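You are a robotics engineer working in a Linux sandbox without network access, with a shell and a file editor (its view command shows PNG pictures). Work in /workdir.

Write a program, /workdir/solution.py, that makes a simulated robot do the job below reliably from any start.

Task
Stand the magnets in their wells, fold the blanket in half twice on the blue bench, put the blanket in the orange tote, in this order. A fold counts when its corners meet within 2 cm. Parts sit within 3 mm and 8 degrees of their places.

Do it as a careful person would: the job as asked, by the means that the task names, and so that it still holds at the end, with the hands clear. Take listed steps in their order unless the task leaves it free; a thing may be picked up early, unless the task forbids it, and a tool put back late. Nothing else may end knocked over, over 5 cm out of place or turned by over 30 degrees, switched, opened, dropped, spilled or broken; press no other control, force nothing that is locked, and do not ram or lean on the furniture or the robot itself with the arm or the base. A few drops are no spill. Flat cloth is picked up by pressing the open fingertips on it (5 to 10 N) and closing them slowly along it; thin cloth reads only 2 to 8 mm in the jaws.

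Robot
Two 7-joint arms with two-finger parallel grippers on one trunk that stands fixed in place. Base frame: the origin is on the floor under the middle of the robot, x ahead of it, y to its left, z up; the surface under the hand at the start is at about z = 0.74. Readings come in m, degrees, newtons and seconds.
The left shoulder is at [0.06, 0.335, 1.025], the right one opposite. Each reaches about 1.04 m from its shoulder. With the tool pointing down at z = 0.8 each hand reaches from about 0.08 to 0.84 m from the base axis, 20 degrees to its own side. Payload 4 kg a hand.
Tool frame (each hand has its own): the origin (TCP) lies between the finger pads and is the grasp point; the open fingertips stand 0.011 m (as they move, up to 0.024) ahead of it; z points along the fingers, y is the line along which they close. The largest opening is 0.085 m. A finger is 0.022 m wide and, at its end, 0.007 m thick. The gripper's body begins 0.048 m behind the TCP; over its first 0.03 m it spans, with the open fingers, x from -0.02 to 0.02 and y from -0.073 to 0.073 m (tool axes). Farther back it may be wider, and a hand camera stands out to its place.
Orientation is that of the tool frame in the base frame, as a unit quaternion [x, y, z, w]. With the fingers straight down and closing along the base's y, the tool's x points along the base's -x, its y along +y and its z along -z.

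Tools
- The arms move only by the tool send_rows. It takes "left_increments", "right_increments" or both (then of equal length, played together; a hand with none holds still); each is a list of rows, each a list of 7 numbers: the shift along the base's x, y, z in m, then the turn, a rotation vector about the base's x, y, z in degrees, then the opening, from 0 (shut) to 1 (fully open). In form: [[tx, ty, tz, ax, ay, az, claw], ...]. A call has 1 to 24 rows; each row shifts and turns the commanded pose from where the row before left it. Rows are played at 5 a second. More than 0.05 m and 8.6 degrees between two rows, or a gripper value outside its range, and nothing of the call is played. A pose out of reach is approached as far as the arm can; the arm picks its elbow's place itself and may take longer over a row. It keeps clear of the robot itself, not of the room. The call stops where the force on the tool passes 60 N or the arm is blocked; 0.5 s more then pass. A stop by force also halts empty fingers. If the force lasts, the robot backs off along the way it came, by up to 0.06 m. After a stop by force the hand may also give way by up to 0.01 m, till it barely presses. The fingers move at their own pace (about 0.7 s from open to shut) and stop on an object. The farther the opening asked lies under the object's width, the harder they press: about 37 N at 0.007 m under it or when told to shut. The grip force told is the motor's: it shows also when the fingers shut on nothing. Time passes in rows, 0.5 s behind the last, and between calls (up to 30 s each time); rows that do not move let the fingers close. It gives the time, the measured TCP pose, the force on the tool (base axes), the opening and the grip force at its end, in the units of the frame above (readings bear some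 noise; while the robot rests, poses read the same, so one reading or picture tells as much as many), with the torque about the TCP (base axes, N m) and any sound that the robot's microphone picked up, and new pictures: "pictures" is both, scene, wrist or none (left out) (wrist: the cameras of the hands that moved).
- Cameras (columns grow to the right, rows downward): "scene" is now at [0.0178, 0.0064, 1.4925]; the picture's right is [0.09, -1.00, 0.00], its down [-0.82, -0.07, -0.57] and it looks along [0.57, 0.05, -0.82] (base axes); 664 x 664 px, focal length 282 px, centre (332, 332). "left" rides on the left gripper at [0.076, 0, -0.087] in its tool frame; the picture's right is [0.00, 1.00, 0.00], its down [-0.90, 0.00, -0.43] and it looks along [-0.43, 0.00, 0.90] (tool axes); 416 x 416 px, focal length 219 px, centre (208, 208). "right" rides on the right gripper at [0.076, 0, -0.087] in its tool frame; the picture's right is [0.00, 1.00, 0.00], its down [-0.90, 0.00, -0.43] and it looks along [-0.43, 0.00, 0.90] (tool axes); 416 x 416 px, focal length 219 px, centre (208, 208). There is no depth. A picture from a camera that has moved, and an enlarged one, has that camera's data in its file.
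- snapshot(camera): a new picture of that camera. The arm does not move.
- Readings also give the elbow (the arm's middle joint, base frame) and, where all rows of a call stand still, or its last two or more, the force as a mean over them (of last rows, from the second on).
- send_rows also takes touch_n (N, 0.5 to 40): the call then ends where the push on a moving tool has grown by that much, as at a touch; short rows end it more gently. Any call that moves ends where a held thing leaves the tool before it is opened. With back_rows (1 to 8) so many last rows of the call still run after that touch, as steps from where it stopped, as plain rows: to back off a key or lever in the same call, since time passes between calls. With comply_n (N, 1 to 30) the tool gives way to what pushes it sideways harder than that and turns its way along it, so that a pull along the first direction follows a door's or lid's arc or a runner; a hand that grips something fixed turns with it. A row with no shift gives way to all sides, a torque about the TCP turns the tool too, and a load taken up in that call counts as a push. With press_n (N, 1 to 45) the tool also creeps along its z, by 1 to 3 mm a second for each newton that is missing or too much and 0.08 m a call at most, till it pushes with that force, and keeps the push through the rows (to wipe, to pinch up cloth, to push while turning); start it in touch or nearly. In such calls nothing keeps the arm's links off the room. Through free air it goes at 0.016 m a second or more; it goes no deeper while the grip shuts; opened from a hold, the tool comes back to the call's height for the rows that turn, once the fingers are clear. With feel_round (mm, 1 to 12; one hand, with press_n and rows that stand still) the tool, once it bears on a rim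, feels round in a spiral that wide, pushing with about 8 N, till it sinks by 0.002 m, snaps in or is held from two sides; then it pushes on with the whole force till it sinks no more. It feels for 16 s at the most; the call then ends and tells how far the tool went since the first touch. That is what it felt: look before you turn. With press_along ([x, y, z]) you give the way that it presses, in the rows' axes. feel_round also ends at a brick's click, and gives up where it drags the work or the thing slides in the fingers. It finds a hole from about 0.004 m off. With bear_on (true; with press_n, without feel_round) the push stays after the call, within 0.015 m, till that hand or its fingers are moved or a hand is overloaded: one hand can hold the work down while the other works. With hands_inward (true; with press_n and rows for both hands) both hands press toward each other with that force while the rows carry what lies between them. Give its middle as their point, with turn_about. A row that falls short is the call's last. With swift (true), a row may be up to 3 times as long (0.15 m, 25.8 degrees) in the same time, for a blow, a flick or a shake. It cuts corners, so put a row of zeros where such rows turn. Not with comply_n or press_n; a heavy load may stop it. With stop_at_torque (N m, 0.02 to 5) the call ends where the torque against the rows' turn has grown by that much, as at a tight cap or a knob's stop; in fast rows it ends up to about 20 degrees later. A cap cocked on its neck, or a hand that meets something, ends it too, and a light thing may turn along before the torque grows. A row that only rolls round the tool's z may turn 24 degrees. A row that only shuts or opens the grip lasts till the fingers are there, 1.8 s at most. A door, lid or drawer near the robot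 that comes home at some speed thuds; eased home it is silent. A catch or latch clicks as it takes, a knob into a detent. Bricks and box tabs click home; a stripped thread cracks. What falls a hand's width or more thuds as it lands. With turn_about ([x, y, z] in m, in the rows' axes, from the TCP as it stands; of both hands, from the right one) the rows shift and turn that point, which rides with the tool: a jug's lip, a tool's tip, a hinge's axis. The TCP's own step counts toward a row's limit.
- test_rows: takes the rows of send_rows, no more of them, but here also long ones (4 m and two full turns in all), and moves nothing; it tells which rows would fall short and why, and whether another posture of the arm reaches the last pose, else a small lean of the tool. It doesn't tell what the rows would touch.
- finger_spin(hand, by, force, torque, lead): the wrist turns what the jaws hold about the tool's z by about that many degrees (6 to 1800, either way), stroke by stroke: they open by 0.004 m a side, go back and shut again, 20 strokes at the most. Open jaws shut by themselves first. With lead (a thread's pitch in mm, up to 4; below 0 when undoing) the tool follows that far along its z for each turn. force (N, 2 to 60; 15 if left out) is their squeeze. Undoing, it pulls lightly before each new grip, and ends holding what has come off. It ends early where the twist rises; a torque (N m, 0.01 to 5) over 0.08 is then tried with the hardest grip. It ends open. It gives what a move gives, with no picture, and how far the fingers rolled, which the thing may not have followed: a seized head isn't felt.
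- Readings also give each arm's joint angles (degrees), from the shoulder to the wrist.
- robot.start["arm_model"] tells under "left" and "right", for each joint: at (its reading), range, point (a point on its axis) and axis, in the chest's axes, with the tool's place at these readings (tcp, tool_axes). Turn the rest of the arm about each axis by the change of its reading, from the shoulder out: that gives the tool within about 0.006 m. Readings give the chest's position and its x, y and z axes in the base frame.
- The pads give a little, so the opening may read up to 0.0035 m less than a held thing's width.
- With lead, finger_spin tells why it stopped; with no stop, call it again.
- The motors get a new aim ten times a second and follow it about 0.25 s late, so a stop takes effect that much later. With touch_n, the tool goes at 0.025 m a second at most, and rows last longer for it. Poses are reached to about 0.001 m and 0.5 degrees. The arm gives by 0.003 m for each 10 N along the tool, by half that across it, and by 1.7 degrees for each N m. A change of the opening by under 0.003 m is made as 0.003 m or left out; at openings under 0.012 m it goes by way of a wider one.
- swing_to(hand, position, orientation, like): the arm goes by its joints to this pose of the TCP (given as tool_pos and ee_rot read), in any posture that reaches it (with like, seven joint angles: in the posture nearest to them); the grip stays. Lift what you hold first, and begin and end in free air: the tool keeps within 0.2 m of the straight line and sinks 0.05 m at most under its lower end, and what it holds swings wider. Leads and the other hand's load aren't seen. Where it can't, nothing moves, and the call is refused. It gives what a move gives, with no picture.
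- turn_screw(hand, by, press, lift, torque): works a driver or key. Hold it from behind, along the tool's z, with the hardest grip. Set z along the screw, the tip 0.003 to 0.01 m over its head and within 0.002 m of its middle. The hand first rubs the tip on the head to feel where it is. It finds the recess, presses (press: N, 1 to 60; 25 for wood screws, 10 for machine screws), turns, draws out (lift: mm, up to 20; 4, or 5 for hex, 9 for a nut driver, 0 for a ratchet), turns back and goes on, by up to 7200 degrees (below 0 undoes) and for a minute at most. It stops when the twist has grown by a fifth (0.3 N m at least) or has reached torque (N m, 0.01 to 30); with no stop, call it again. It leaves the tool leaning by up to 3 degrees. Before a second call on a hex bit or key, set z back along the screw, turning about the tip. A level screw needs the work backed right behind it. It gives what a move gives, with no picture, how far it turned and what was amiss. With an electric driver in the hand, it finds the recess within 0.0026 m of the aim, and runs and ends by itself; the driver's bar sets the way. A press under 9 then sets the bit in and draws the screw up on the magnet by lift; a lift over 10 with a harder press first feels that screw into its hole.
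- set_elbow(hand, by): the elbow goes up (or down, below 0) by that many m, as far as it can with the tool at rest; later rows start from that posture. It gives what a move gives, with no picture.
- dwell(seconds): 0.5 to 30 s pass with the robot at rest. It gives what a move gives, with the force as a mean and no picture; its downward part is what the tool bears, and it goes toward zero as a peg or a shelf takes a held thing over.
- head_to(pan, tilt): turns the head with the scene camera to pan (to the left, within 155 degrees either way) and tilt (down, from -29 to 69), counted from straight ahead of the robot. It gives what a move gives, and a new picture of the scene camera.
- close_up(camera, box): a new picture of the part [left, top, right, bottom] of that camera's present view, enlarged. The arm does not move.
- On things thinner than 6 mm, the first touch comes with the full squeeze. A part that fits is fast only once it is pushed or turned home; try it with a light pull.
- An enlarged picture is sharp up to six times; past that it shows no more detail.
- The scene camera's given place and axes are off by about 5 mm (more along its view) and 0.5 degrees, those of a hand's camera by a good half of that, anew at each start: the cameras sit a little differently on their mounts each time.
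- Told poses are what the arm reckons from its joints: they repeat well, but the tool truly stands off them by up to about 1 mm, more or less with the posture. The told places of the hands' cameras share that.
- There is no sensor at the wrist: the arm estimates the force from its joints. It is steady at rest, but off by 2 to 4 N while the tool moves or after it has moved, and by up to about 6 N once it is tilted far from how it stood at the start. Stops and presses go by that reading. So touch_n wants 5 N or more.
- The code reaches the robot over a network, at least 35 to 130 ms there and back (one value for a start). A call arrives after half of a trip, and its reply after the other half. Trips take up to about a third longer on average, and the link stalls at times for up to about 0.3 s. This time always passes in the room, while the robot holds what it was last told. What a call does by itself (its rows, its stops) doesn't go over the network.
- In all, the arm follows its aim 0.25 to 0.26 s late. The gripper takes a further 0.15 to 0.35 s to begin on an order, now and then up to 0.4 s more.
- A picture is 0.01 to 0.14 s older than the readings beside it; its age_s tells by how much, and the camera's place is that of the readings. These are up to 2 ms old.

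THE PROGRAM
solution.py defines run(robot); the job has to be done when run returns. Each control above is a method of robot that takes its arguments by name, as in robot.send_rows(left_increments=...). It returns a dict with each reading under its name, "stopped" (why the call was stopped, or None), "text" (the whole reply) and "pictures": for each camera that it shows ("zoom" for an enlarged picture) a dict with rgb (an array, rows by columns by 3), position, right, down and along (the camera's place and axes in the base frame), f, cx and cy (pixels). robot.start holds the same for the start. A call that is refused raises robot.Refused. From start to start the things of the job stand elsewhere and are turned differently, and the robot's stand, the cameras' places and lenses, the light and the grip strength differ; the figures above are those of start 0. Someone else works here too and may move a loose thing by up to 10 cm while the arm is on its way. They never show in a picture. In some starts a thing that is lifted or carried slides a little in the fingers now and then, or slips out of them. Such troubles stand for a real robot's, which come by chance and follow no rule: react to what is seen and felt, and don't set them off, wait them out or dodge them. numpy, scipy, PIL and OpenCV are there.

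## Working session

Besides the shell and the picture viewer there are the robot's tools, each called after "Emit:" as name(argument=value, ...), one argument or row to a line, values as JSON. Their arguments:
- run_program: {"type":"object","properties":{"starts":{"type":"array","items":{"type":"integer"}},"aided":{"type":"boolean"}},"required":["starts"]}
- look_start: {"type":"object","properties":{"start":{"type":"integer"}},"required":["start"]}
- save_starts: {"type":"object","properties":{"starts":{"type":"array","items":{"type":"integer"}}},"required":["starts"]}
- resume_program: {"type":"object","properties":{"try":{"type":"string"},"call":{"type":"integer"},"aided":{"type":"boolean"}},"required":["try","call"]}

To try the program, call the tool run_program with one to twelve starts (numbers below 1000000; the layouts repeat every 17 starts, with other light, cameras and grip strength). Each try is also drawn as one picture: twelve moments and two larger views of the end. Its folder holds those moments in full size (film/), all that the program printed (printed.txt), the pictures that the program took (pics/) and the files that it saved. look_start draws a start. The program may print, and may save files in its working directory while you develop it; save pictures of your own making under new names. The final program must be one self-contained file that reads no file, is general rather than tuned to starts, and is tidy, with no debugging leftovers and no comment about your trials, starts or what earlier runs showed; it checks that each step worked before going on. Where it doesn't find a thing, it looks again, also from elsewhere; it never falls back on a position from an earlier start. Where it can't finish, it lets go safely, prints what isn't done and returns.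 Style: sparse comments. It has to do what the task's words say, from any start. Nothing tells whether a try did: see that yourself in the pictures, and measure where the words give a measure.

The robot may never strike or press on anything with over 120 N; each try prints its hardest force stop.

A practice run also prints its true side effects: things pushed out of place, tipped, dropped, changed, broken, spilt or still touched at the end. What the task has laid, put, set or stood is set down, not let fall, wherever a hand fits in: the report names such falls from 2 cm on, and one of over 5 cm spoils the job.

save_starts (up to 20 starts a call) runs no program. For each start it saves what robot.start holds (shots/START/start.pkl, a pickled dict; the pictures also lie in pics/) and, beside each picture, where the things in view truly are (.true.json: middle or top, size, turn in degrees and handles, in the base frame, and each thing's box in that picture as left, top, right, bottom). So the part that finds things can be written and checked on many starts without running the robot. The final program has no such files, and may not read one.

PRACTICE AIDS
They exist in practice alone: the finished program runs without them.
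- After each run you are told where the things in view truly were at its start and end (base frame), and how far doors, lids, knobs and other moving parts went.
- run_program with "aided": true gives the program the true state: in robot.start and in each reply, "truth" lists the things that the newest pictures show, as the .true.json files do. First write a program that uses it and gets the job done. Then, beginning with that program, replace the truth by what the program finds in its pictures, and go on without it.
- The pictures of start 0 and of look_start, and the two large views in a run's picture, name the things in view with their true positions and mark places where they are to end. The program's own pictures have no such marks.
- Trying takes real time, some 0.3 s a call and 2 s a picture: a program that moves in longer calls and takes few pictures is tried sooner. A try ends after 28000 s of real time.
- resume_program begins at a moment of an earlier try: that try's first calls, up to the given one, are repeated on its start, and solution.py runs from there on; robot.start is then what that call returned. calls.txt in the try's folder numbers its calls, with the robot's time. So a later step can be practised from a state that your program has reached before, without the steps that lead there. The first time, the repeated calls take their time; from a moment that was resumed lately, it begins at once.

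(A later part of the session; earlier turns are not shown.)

```bash
cd /workdir && ls dev runs | head -100 && wc -l dev/core.py dev/room.py dev/magnets.py dev/cloth.py && cat build.sh && cat dev/core.py
```

```text
dev:
base0.py
base1.py
bench_truth.py
chk_plan.py
cloth.py
cloth_old.py
cloth_v2.py
cloth_v3.py
core.py
core_v2.py
dbg.py
e1.py
e2.py
e3.py
e4.py
e5.py
e6.py
lg.sh
magnets.py
mont.py
off.py
room.py
sum.sh
t1.py
t10.py
t11.py
t12.py
t13.py
t2.py
t3.py
t4.py
t5.py
t6.py
t7.py
t8.py
t9.py

runs:
002_start4
003_start0
004_start0
004_start2
004_start4
004_start9
005_start0
005_start1
005_start13
005_start9
006_start0
006_start1
006_start13
006_start15
006_start2
006_start4
006_start7
006_start9
007_start0
007_start1
007_start13
007_start2
007_start7
007_start9
008_start1
009_start1
010_start1
011_start1
012_start0
013_start1
014_start1
015_start1
016_start1
017_start1
018_start1
019_start1
020_start1
021_start1
022_start1
023_start1
024_start1
025_start1
026_start1
027_start1
028_start1
029_start1
030_start1
031_start1
032_start1
033_start1
034_start1
035_start1
036_start1
037_start1
038_start0
038_start18
038_start4
038_start9
039_start18
039_start21
039_start24
  450 dev/core.py
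  139 dev/room.py
  234 dev/magnets.py
  573 dev/cloth.py
 1396 total
#!/bin/sh
cat dev/core.py dev/room.py dev/magnets.py dev/cloth.py dev/dbg.py ${1:-dev/t1.py} > solution.py && python3 -m py_compile solution.py
"""Stand the magnets in their wells, fold the blanket twice, and lay it in the tote."""
import collections
import itertools
import math

import cv2
import numpy as np
from scipy import ndimage, optimize
from scipy.spatial.transform import Rotation

HANDS = ('left', 'right')
SIDE = {'left': 1, 'right': -1}
OTHER = {'left': 'right', 'right': 'left'}
UP = np.array([0.0, 0.0, 1.0])

SHOULDER = {h: np.array([0.06, 0.335 * SIDE[h], 1.025]) for h in HANDS}
UPPER_ARM, FOREARM, WRIST_TO_TIP = 0.421, 0.314, 0.333
TIP = 0.024
STROKE = 0.085
TOP = 0.74
BENCH_TINT = np.array([0.75, 0.91, 1.0])


class Setback(Exception):
    """A step did not work out."""


# ---------------------------------------------------------------- geometry
# A pose is [x, y, z, heading, tilt, bank]: the place of the shut fingertips, the way the hand's
# camera faces, and how far the fingers point from straight down to that way and to its right.

def norm(v):
    return np.linalg.norm(v, axis=-1)


def unit(v):
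    return v / norm(v)[..., None]


def way(degrees):
    a = np.radians(degrees)
    return np.stack([np.cos(a), np.sin(a), np.zeros_like(a)], -1)


def heading(v):
    return np.degrees(np.arctan2(v[..., 1], v[..., 0]))


def wrap(degrees):
    return (degrees + 180) % 360 - 180


def at(p, z):
    q = np.array(p, float)
    q[..., 2] = z
    return q


class Frame:
    """A place and a way on the bench top; several at once if they are arrays."""

    def __init__(self, origin, az):
        self.origin, self.az = origin, np.asarray(az, float)
        self.ahead, self.left = way(az), way(az + 90)

    def __call__(self, ahead, left=0.0, up=0.0):
        return self.origin + ahead * self.ahead + left * self.left + up * UP

    def __getitem__(self, index):
        return Frame(self.origin[index], self.az[index])

    def shifted(self, ahead, up=0.0):
        return Frame(self(ahead, 0, up), self.az)

    def local(self, points):
        d = points[..., :3] - self.origin
        return d @ self.ahead, d @ self.left


def grid(centre, radius, cell):
    ticks = np.arange(-radius, radius, cell)
    return centre + np.stack([*np.meshgrid(ticks, ticks, indexing='ij'), np.zeros((len(ticks),) * 2)], -1)


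def pose(p, az, tilt, bank=0):
    p = np.asarray(p, float)
    return np.stack(np.broadcast_arrays(p[..., 0], p[..., 1], p[..., 2], az, tilt, bank), -1)


def moved(q, by):
    return q + np.concatenate([by, np.zeros_like(by)], -1)


def axes(q):
    t, b = np.radians(q[..., 4:5]), np.radians(q[..., 5:6])
    f, down = way(q[..., 3]), way(q[..., 3] - 90) * np.sin(b) - UP * np.cos(b)
    x, z = f * np.cos(t) - down * np.sin(t), f * np.sin(t) + down * np.cos(t)
    return x, np.cross(z, x), z


def rotation(q):
    return Rotation.from_matrix(np.stack(axes(q), -1))


def outward(hand, p):
    return heading(p[..., :3] - SHOULDER[hand])


def joints(hand, q):
    """Wrist and raised elbow for a pose."""
    wrist = q[..., :3] - WRIST_TO_TIP * axes(q)[2]
    span = norm(wrist - SHOULDER[hand])[..., None]
    along = (wrist - SHOULDER[hand]) / span
    foot = np.clip((UPPER_ARM ** 2 - FOREARM ** 2 + span ** 2) / (2 * span), 0, UPPER_ARM)
    lift = unit(UP - along[..., 2:] * along)
    return wrist, SHOULDER[hand] + foot * along + np.sqrt(UPPER_ARM ** 2 - foot ** 2) * lift


def posture(hand, q):
    """Rough joint angles for a pose, with the elbow up."""
    wrist, elbow = joints(hand, q)
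    az = outward(hand, wrist)
    upper, fore, tool = (math.degrees(math.atan2(v @ way(az), v[2])) % 360
                         for v in (elbow - SHOULDER[hand], wrist - elbow, axes(q)[2]))
    roll = SIDE[hand] * (az - heading(axes(q)[1]) - 90)
    return [float(wrap(a)) for a in (-SIDE[hand] * az, upper, 0, fore - upper, 0, max(wrap(tool - fore), 10), roll)]


def strain(hand, q):
    """0 where the arm is at ease, 1 near the end of a joint's range."""
    wrist, elbow = joints(hand, q)
    span = norm(wrist - SHOULDER[hand])
    bend = np.degrees(np.arccos(np.clip((unit(wrist - elbow) * axes(q)[2]).sum(-1), -1, 1)))
    turn = np.abs(wrap(q[..., 3] - outward(hand, wrist)))
    parts = [(span - 0.63) / 0.09, (span - 0.7) / 0.01, (0.36 - span) / 0.09, (bend - 85) / 27, (turn - 100) / 50]
    return sum(np.maximum(p, 0) ** 2 for p in parts)


def straightness(hand, q):
    """Grows as the wrist nears its straight posture, where it may flip over."""
    wrist, elbow = joints(hand, q)
    out = way(outward(hand, wrist))
    fore, tool = (np.degrees(np.arctan2((v * out).sum(-1), -v[..., 2])) for v in (wrist - elbow, axes(q)[2]))
    return (np.maximum(20 - (fore - tool), 0) / 50) ** 2


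def choices(hand, p, az=None, tilt=25, tilts=(0, 40), swing=0, roll=0):
    """Poses at each point p round the wished heading and tilt, and their costs."""
    p = np.asarray(p, float)
    az = outward(hand, p) if az is None else np.broadcast_to(az, p.shape[:-1])
    grid = np.meshgrid(np.arange(-swing, swing + 1, 15), np.arange(tilts[0], tilts[1] + 1, 10 if roll else 5),
                       np.arange(-roll, roll + 1, 15))
    turns, leans, rolls = (a.ravel() for a in grid)
    q = pose(p[..., None, :], az[..., None] + turns, leans, rolls)
    return q, strain(hand, q) + straightness(hand, q) + (turns / 150) ** 2 + ((leans - tilt) / 80) ** 2 + (rolls / 45) ** 2


def pick(poses, index):
    return np.take_along_axis(poses, index[..., None, None], -2)[..., 0, :]


def easiest(hand, p, *wishes, **freedom):
    """The least strained of the choices, and its cost."""
    q, cost = choices(hand, p, *wishes, **freedom)
    return pick(q, cost.argmin(-1)), cost.min(-1)


HAND_BALLS = np.array([  # tool x, tool y, distance behind the tips, radius
    [0, 0, 0.02, 0.022], [0, 0.04, 0.075, 0.03], [0, -0.04, 0.075, 0.03], [0, 0, 0.13, 0.045],
    [0.076, 0, 0.125, 0.03], [-0.076, 0, 0.125, 0.03], [0.06, 0, 0.175, 0.045],
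    [0, 0, 0.2, 0.045], [0, 0, 0.27, 0.045], [0, 0, 0.333, 0.055]])
RADII = np.r_[HAND_BALLS[:, 3], np.full(7, 0.055)]


def balls(hand, q):
    x, y, z = (a[..., None, :] for a in axes(q))
    wrist, elbow = (a[..., None, :] for a in joints(hand, q))
    s = np.array([0.25, 0.5, 0.75, 1.0])[:, None]
    b = HAND_BALLS
    return np.concatenate([q[..., None, :3] + b[:, :1] * x + b[:, 1:2] * y - b[:, 2:3] * z,
                           wrist + s * (elbow - wrist), elbow + s[:3] * (SHOULDER[hand] - elbow)], -2)


def clearance(poses):
    """Free space between the two arms."""
    a, b = (balls(h, poses[h]) for h in HANDS)
    squares = (a * a).sum(-1)[..., :, None] + (b * b).sum(-1)[..., None, :] - 2 * a @ b.swapaxes(-1, -2)
    return (np.sqrt(abs(squares)) - (RADII[:, None] + RADII)).min((-1, -2))


# ---------------------------------------------------------------- pictures

Patch = collections.namedtuple('Patch', 'middle radius roundness points')


def rings(mask):
    """The outlines of a mask's patches as (column, row), largest first."""
    found = cv2.findContours(mask.astype(np.uint8), cv2.RETR_EXTERNAL, cv2.CHAIN_APPROX_NONE)[0]
    return [ring[:, 0] for ring in sorted(found, key=cv2.contourArea, reverse=True)]


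def filled(ring, like):
    return cv2.fillPoly(np.zeros(like.shape, np.uint8), [ring], 1) > 0


class View:
    def __init__(self, picture, gain=1.0, shift=(0, 0, 0)):
        self.rgb = np.asarray(picture['rgb'])
        self.axes = np.array([picture['right'], picture['down'], picture['along']], float)
        self.place = np.asarray(picture['position'], float) + shift @ self.axes
        self.f = picture['f']
        self.centre = np.array([picture['cx'], picture['cy']]) - 0.5
        soft = cv2.GaussianBlur(self.rgb.astype(np.float32), (0, 0), 0.8) * gain + 2
        self.r, self.g, self.b = np.moveaxis(soft, -1, 0)

    def pixel(self, points):
        d = (points - self.place) @ self.axes.T
        return self.centre + self.f * d[..., :2] / np.maximum(d[..., 2:], 1e-3)

    def shows(self, points, border=6):
        px = self.pixel(points)
        return ((px > border) & (px < self.rgb.shape[0] - border)).all(-1)

    def ray(self, pixels):
        d = (np.asarray(pixels, float) - self.centre) / self.f
        return d @ self.axes[:2] + self.axes[2]

    def ground(self, pixels, z=TOP):
        ray = self.ray(pixels)
        return self.place + ray * (z - self.place[2]) / np.minimum(ray[..., 2:], -0.05)

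    def sample(self, image, points, outside=0.0):
        px = self.pixel(points)
        return ndimage.map_coordinates(image.astype(np.float32), [px[..., 1], px[..., 0]], order=1, cval=outside)

    def yellow(self):
        return (self.b < 0.8 * self.g) & (self.g > 0.68 * self.r) & (self.g < 0.99 * self.r) & (self.r > 35)

    def orange(self):
        return (self.g < 0.68 * self.r) & (self.b < 0.9 * self.g) & (self.r > 60)

    def pale_blue(self):
        tinted = (self.r < 0.84 * self.b) & (self.g > 0.83 * self.b) & (self.g < 0.99 * self.b) & (self.g > 65)
        return tinted & (self.g > 0.68 * np.median(self.g[tinted])) if tinted.any() else tinted

    def deep_blue(self):
        return (self.r < 0.6 * self.b) & (self.g < 0.78 * self.b) & (self.b > 45)

    def patches(self, mask, z):
        """The patches of a mask, laid onto a level."""
        labels, _ = ndimage.label(mask)
        for pixels in ndimage.value_indices(labels, ignore_value=0).values():
            points = self.ground(np.stack(pixels[::-1], -1), z)
            areas = ((points - self.place) @ self.axes[2]) ** 3 / (self.f ** 2 * (self.place[2] - z))
            middle = np.average(points, 0, areas)
            radius = math.sqrt(abs(areas.sum()) / math.pi)
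            yield Patch(middle, radius, radius / max(norm(points - middle).max(), radius), points)

    def white_balance(self):
        """Gains that give the bench, the bluest wide surface, its true tint."""
        lit = np.stack([self.r, self.g, self.b], -1)[(self.g > 60) & (self.b < 250)]
        tint = lit[:, 0] / lit[:, 2]
        gain = BENCH_TINT / np.median(lit[tint < 1.08 * np.percentile(tint, 4)], 0)
        return gain / gain[1]

    def mount_error(self, tcp, turn, gap):
        """How far the camera sits off its told place, from the open fingers' outline; None if that is not clear."""
        pads = tcp + turn.apply([[x, s * gap / 2, z] for s in (-1, 1)
                                 for x, z in ((0.011, 0.011), (-0.011, 0.011), (-0.011, -0.02))])
        px = self.pixel(pads).reshape(2, 3, 2)
        rows = np.arange(int(px[0, 0, 1]) + 14, int(px[0, 1, 1]) + 26)
        edges = []
        for (column, _), s in zip(px[:, 1], (-1, 1)):
            columns = int(column) + s * np.arange(-14, 28)
            strip = self.rgb[rows[:, None], columns].sum(-1).astype(float)
            level = (strip[:, :4].mean(1) + np.percentile(strip, 15, axis=1)) / 2
            first = np.maximum((strip < level[:, None]).argmax(1), 1)
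            light, dark = (strip[np.arange(len(rows)), first + k] for k in (-1, 0))
            edges.append(columns[first] - s * (level - dark) / np.maximum(light - dark, 1))

        def misfit(shift):
            outline = self.pixel(pads - shift @ self.axes).reshape(2, 3, 2)
            return np.concatenate([np.interp(rows, p[:, 1], p[:, 0]) - e for p, e in zip(outline, edges)])

        fit = optimize.least_squares(misfit, np.zeros(3), x_scale=0.001, loss='cauchy', f_scale=0.5)
        return fit.x if np.percentile(abs(fit.fun), 90) < 0.8 else None


# ---------------------------------------------------------------- motion

class Arms:
    def __init__(self, robot):
        self.robot = robot
        self.now = robot.start
        self.claw = {h: 1.0 for h in HANDS}
        self.gain, self.shift = {}, {}
        scene = View(robot.start['pictures']['scene'])
        self.focus = scene.ground(scene.centre)

    def call(self, name, **arguments):
        try:
            reply = getattr(self.robot, name)(**arguments)
        except self.robot.Refused as refusal:
            raise Setback(f'{name} was refused: {refusal}') from refusal
        if 'left_tool_pos' in reply:
            self.now = reply
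        return reply

    def look(self, camera, reply=None):
        """A camera's view, from a reply if it holds one; the camera is calibrated as soon as a view allows it."""
        if not reply or camera not in reply['pictures']:
            reply = self.call('snapshot', camera=camera)
        picture = reply['pictures'][camera]
        if camera not in self.gain:
            self.gain[camera] = View(picture).white_balance()
        if camera in HANDS and camera not in self.shift and reply is self.now and self.gap(camera) > STROKE - 0.0005:
            shift = View(picture).mount_error(self.now[camera + '_tool_pos'], self.turned(camera), self.gap(camera))
            print('shift', camera, shift, self.gain[camera])
            if shift is not None:
                self.shift[camera] = shift
        return View(picture, self.gain[camera], self.shift.get(camera, (0, 0, 0)))

    def gap(self, hand):
        return self.now[hand + '_finger_gap']

    def holds(self, hand):
        return self.claw[hand] == 0 and self.gap(hand) > 0.001

    def turned(self, hand):
        return Rotation.from_quat(self.now[hand + '_ee_rot'])

    def tip(self, hand):
        return np.array(self.now[hand + '_tool_pos']) + self.turned(hand).apply([0, 0, TIP])

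    def pose(self, hand):
        x, y, z = self.turned(hand).as_matrix().T
        az = heading(y) + 90
        tilt = math.degrees(math.atan2(z @ way(az), x @ way(az)))
        return pose(self.tip(hand), wrap(az), tilt, math.degrees(math.asin(y[2])))

    def play(self, rows, pictures='none', **options):
        count = len(next(iter(rows.values())))
        for i in range(0, count, 24):
            part = {h + '_increments': np.asarray(r[i:i + 24], float).tolist() for h, r in rows.items()}
            reply = self.call('send_rows', pictures=pictures if i + 24 >= count else 'none', **part, **options)
            if reply['stopped']:
                break
        return reply

    def route(self, ways, step=0.045, ease=False):
        """Poses of both hands, row by row, along the given waypoints."""
        knots = {}
        for h, points in ways.items():
            k = np.array([self.pose(h), *points])
            out = outward(h, k)
            k[:, 3] = out + wrap(k[:, 3] - out)
            knots[h] = k
        legs = [np.diff(k, axis=0) for k in knots.values()]
        length = np.max([np.maximum(norm(d[:, :3]) / step, norm(d[:, 3:]) / 7.5) for d in legs], 0)
        marks = np.r_[0, np.cumsum(length + 1e-6)]
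        pace = np.ones(math.ceil(marks[-1]))
        if ease and len(pace) > 1:
            pace = np.r_[0.25, 0.6, pace[1:], 0.6, 0.25]
        times = np.r_[0, np.cumsum(pace)] / pace.sum() * marks[-1]
        return {h: np.stack([np.interp(times, marks, k[:, i]) for i in range(6)], 1) for h, k in knots.items()}

    def room(self, track):
        """Free space between the arms at each row of a route."""
        return clearance({h: track.get(h, self.pose(h)) for h in HANDS})

    def glide(self, ways, step=0.045, rest=0, ease=True, pictures='none', **options):
        """Moves the hands together through their waypoints, and checks that they got there."""
        track = self.route(ways, step, ease)
        room = self.room(track)
        if room[1:].min() < min(0.0, room[0] - 0.003):
            raise Setback('the arms would meet')
        rows = {}
        for h, q in track.items():
            turn = Rotation.concatenate([self.turned(h), rotation(q[1:])])
            place = q[:, :3] - turn.apply([0, 0, TIP])
            steps = np.c_[np.diff(place, axis=0), (turn[1:] * turn[:-1].inv()).as_rotvec(degrees=True)]
            steps[:, 3:] /= np.maximum(norm(steps[:, 3:]) / 8.5, 1)[:, None]
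            steps = np.r_[steps, np.zeros((rest, 6))]
            rows[h] = np.c_[steps, np.full(len(steps), self.claw[h])]
        reply = self.play(rows, pictures, **options)
        if not options and any(norm(self.tip(h) - q[-1, :3]) > 0.02 for h, q in track.items()):
            raise Setback('a hand did not get to its place')
        return reply

    def go(self, hand, *points, **options):
        return self.glide({hand: points}, **options)

    def view_from(self, hand, *points, rest=0):
        return self.look(hand, self.go(hand, *points, rest=rest, pictures='wrist'))

    def swing(self, hand, q):
        """Goes by the joints, to a posture with the elbow up and the wrist mid-range."""
        turn = rotation(q)
        self.call('swing_to', hand=hand, position=(q[:3] - turn.apply([0, 0, TIP])).tolist(),
                  orientation=turn.as_quat().tolist(), like=posture(hand, q))
        if norm(self.tip(hand) - q[:3]) > 0.02:
            raise Setback('a hand did not get to its place')

    def at_ease(self, hand):
        angles = self.now[hand + '_joint angles']
        sag = norm(self.now[hand + '_elbow'] - joints(hand, self.pose(hand))[1])
        return sag < 0.12 and angles[5] > 0 and max(abs(angles[2]), abs(angles[4])) < 80

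    def grip(self, hands, opening):
        for h in hands:
            self.claw[h] = min(opening / STROKE, 1.0)
        self.play({h: [[0] * 6 + [self.claw[h]]] for h in hands})

    def rest_pose(self, hand):
        p = SHOULDER[hand] + 0.5 * way(outward(hand, self.focus) + SIDE[hand] * 40)
        return pose(at(p, 1.06), outward(hand, p), 25)

    def rise(self, *hands, z=0.88):
        low = {h: [moved(self.pose(h), (z - self.tip(h)[2]) * UP)] for h in hands if self.tip(h)[2] < z - 0.01}
        if low:
            self.glide(low)

    def reach(self, goals, pictures='none'):
        """Takes the open hands to their poses or else their rests; by way of these if they are in each other's way."""
        for h in HANDS:
            self.claw[h] = 1.0
        goals = {h: goals.get(h, self.rest_pose(h)) for h in HANDS}
        cramped = [h for h in HANDS if not self.at_ease(h)]
        direct = self.room(self.route({h: [goals[h]] for h in HANDS}))
        if cramped or direct.min() < min(0.04, direct[0] - 0.005, direct[-1] - 0.005):
            self.rise(*HANDS)
            for h in sorted(HANDS, key=lambda h: -self.room(self.route({h: [self.rest_pose(h)]})).min()):
                (self.swing if h in cramped else self.go)(h, self.rest_pose(h))
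        moving = [h for h in HANDS if norm(self.tip(h) - goals[h][:3]) > 0.005 or self.gap(h) < STROKE - 0.003
                  or (self.turned(h).inv() * rotation(goals[h])).magnitude() > 0.03]
        return self.glide({h: [goals[h]] for h in moving or HANDS}, pictures=pictures)

    def view_at(self, hand, q):
        return self.look(hand, self.reach({hand: q}, 'wrist'))


def eye(hand, centre, height):
    """A pose from which the hand's camera looks down on a point."""
    return easiest(hand, at(centre, TOP + height) - 0.03 * way(outward(hand, centre)), tilts=(0, 70))[0]


def nearer(point):
    """The hand that gets to a point more easily."""
    return min(HANDS, key=lambda h: easiest(h, point, tilts=(0, 40 + 100 * (point[2] - TOP)))[1]
               + 0.2 * norm(point - SHOULDER[h]))
```

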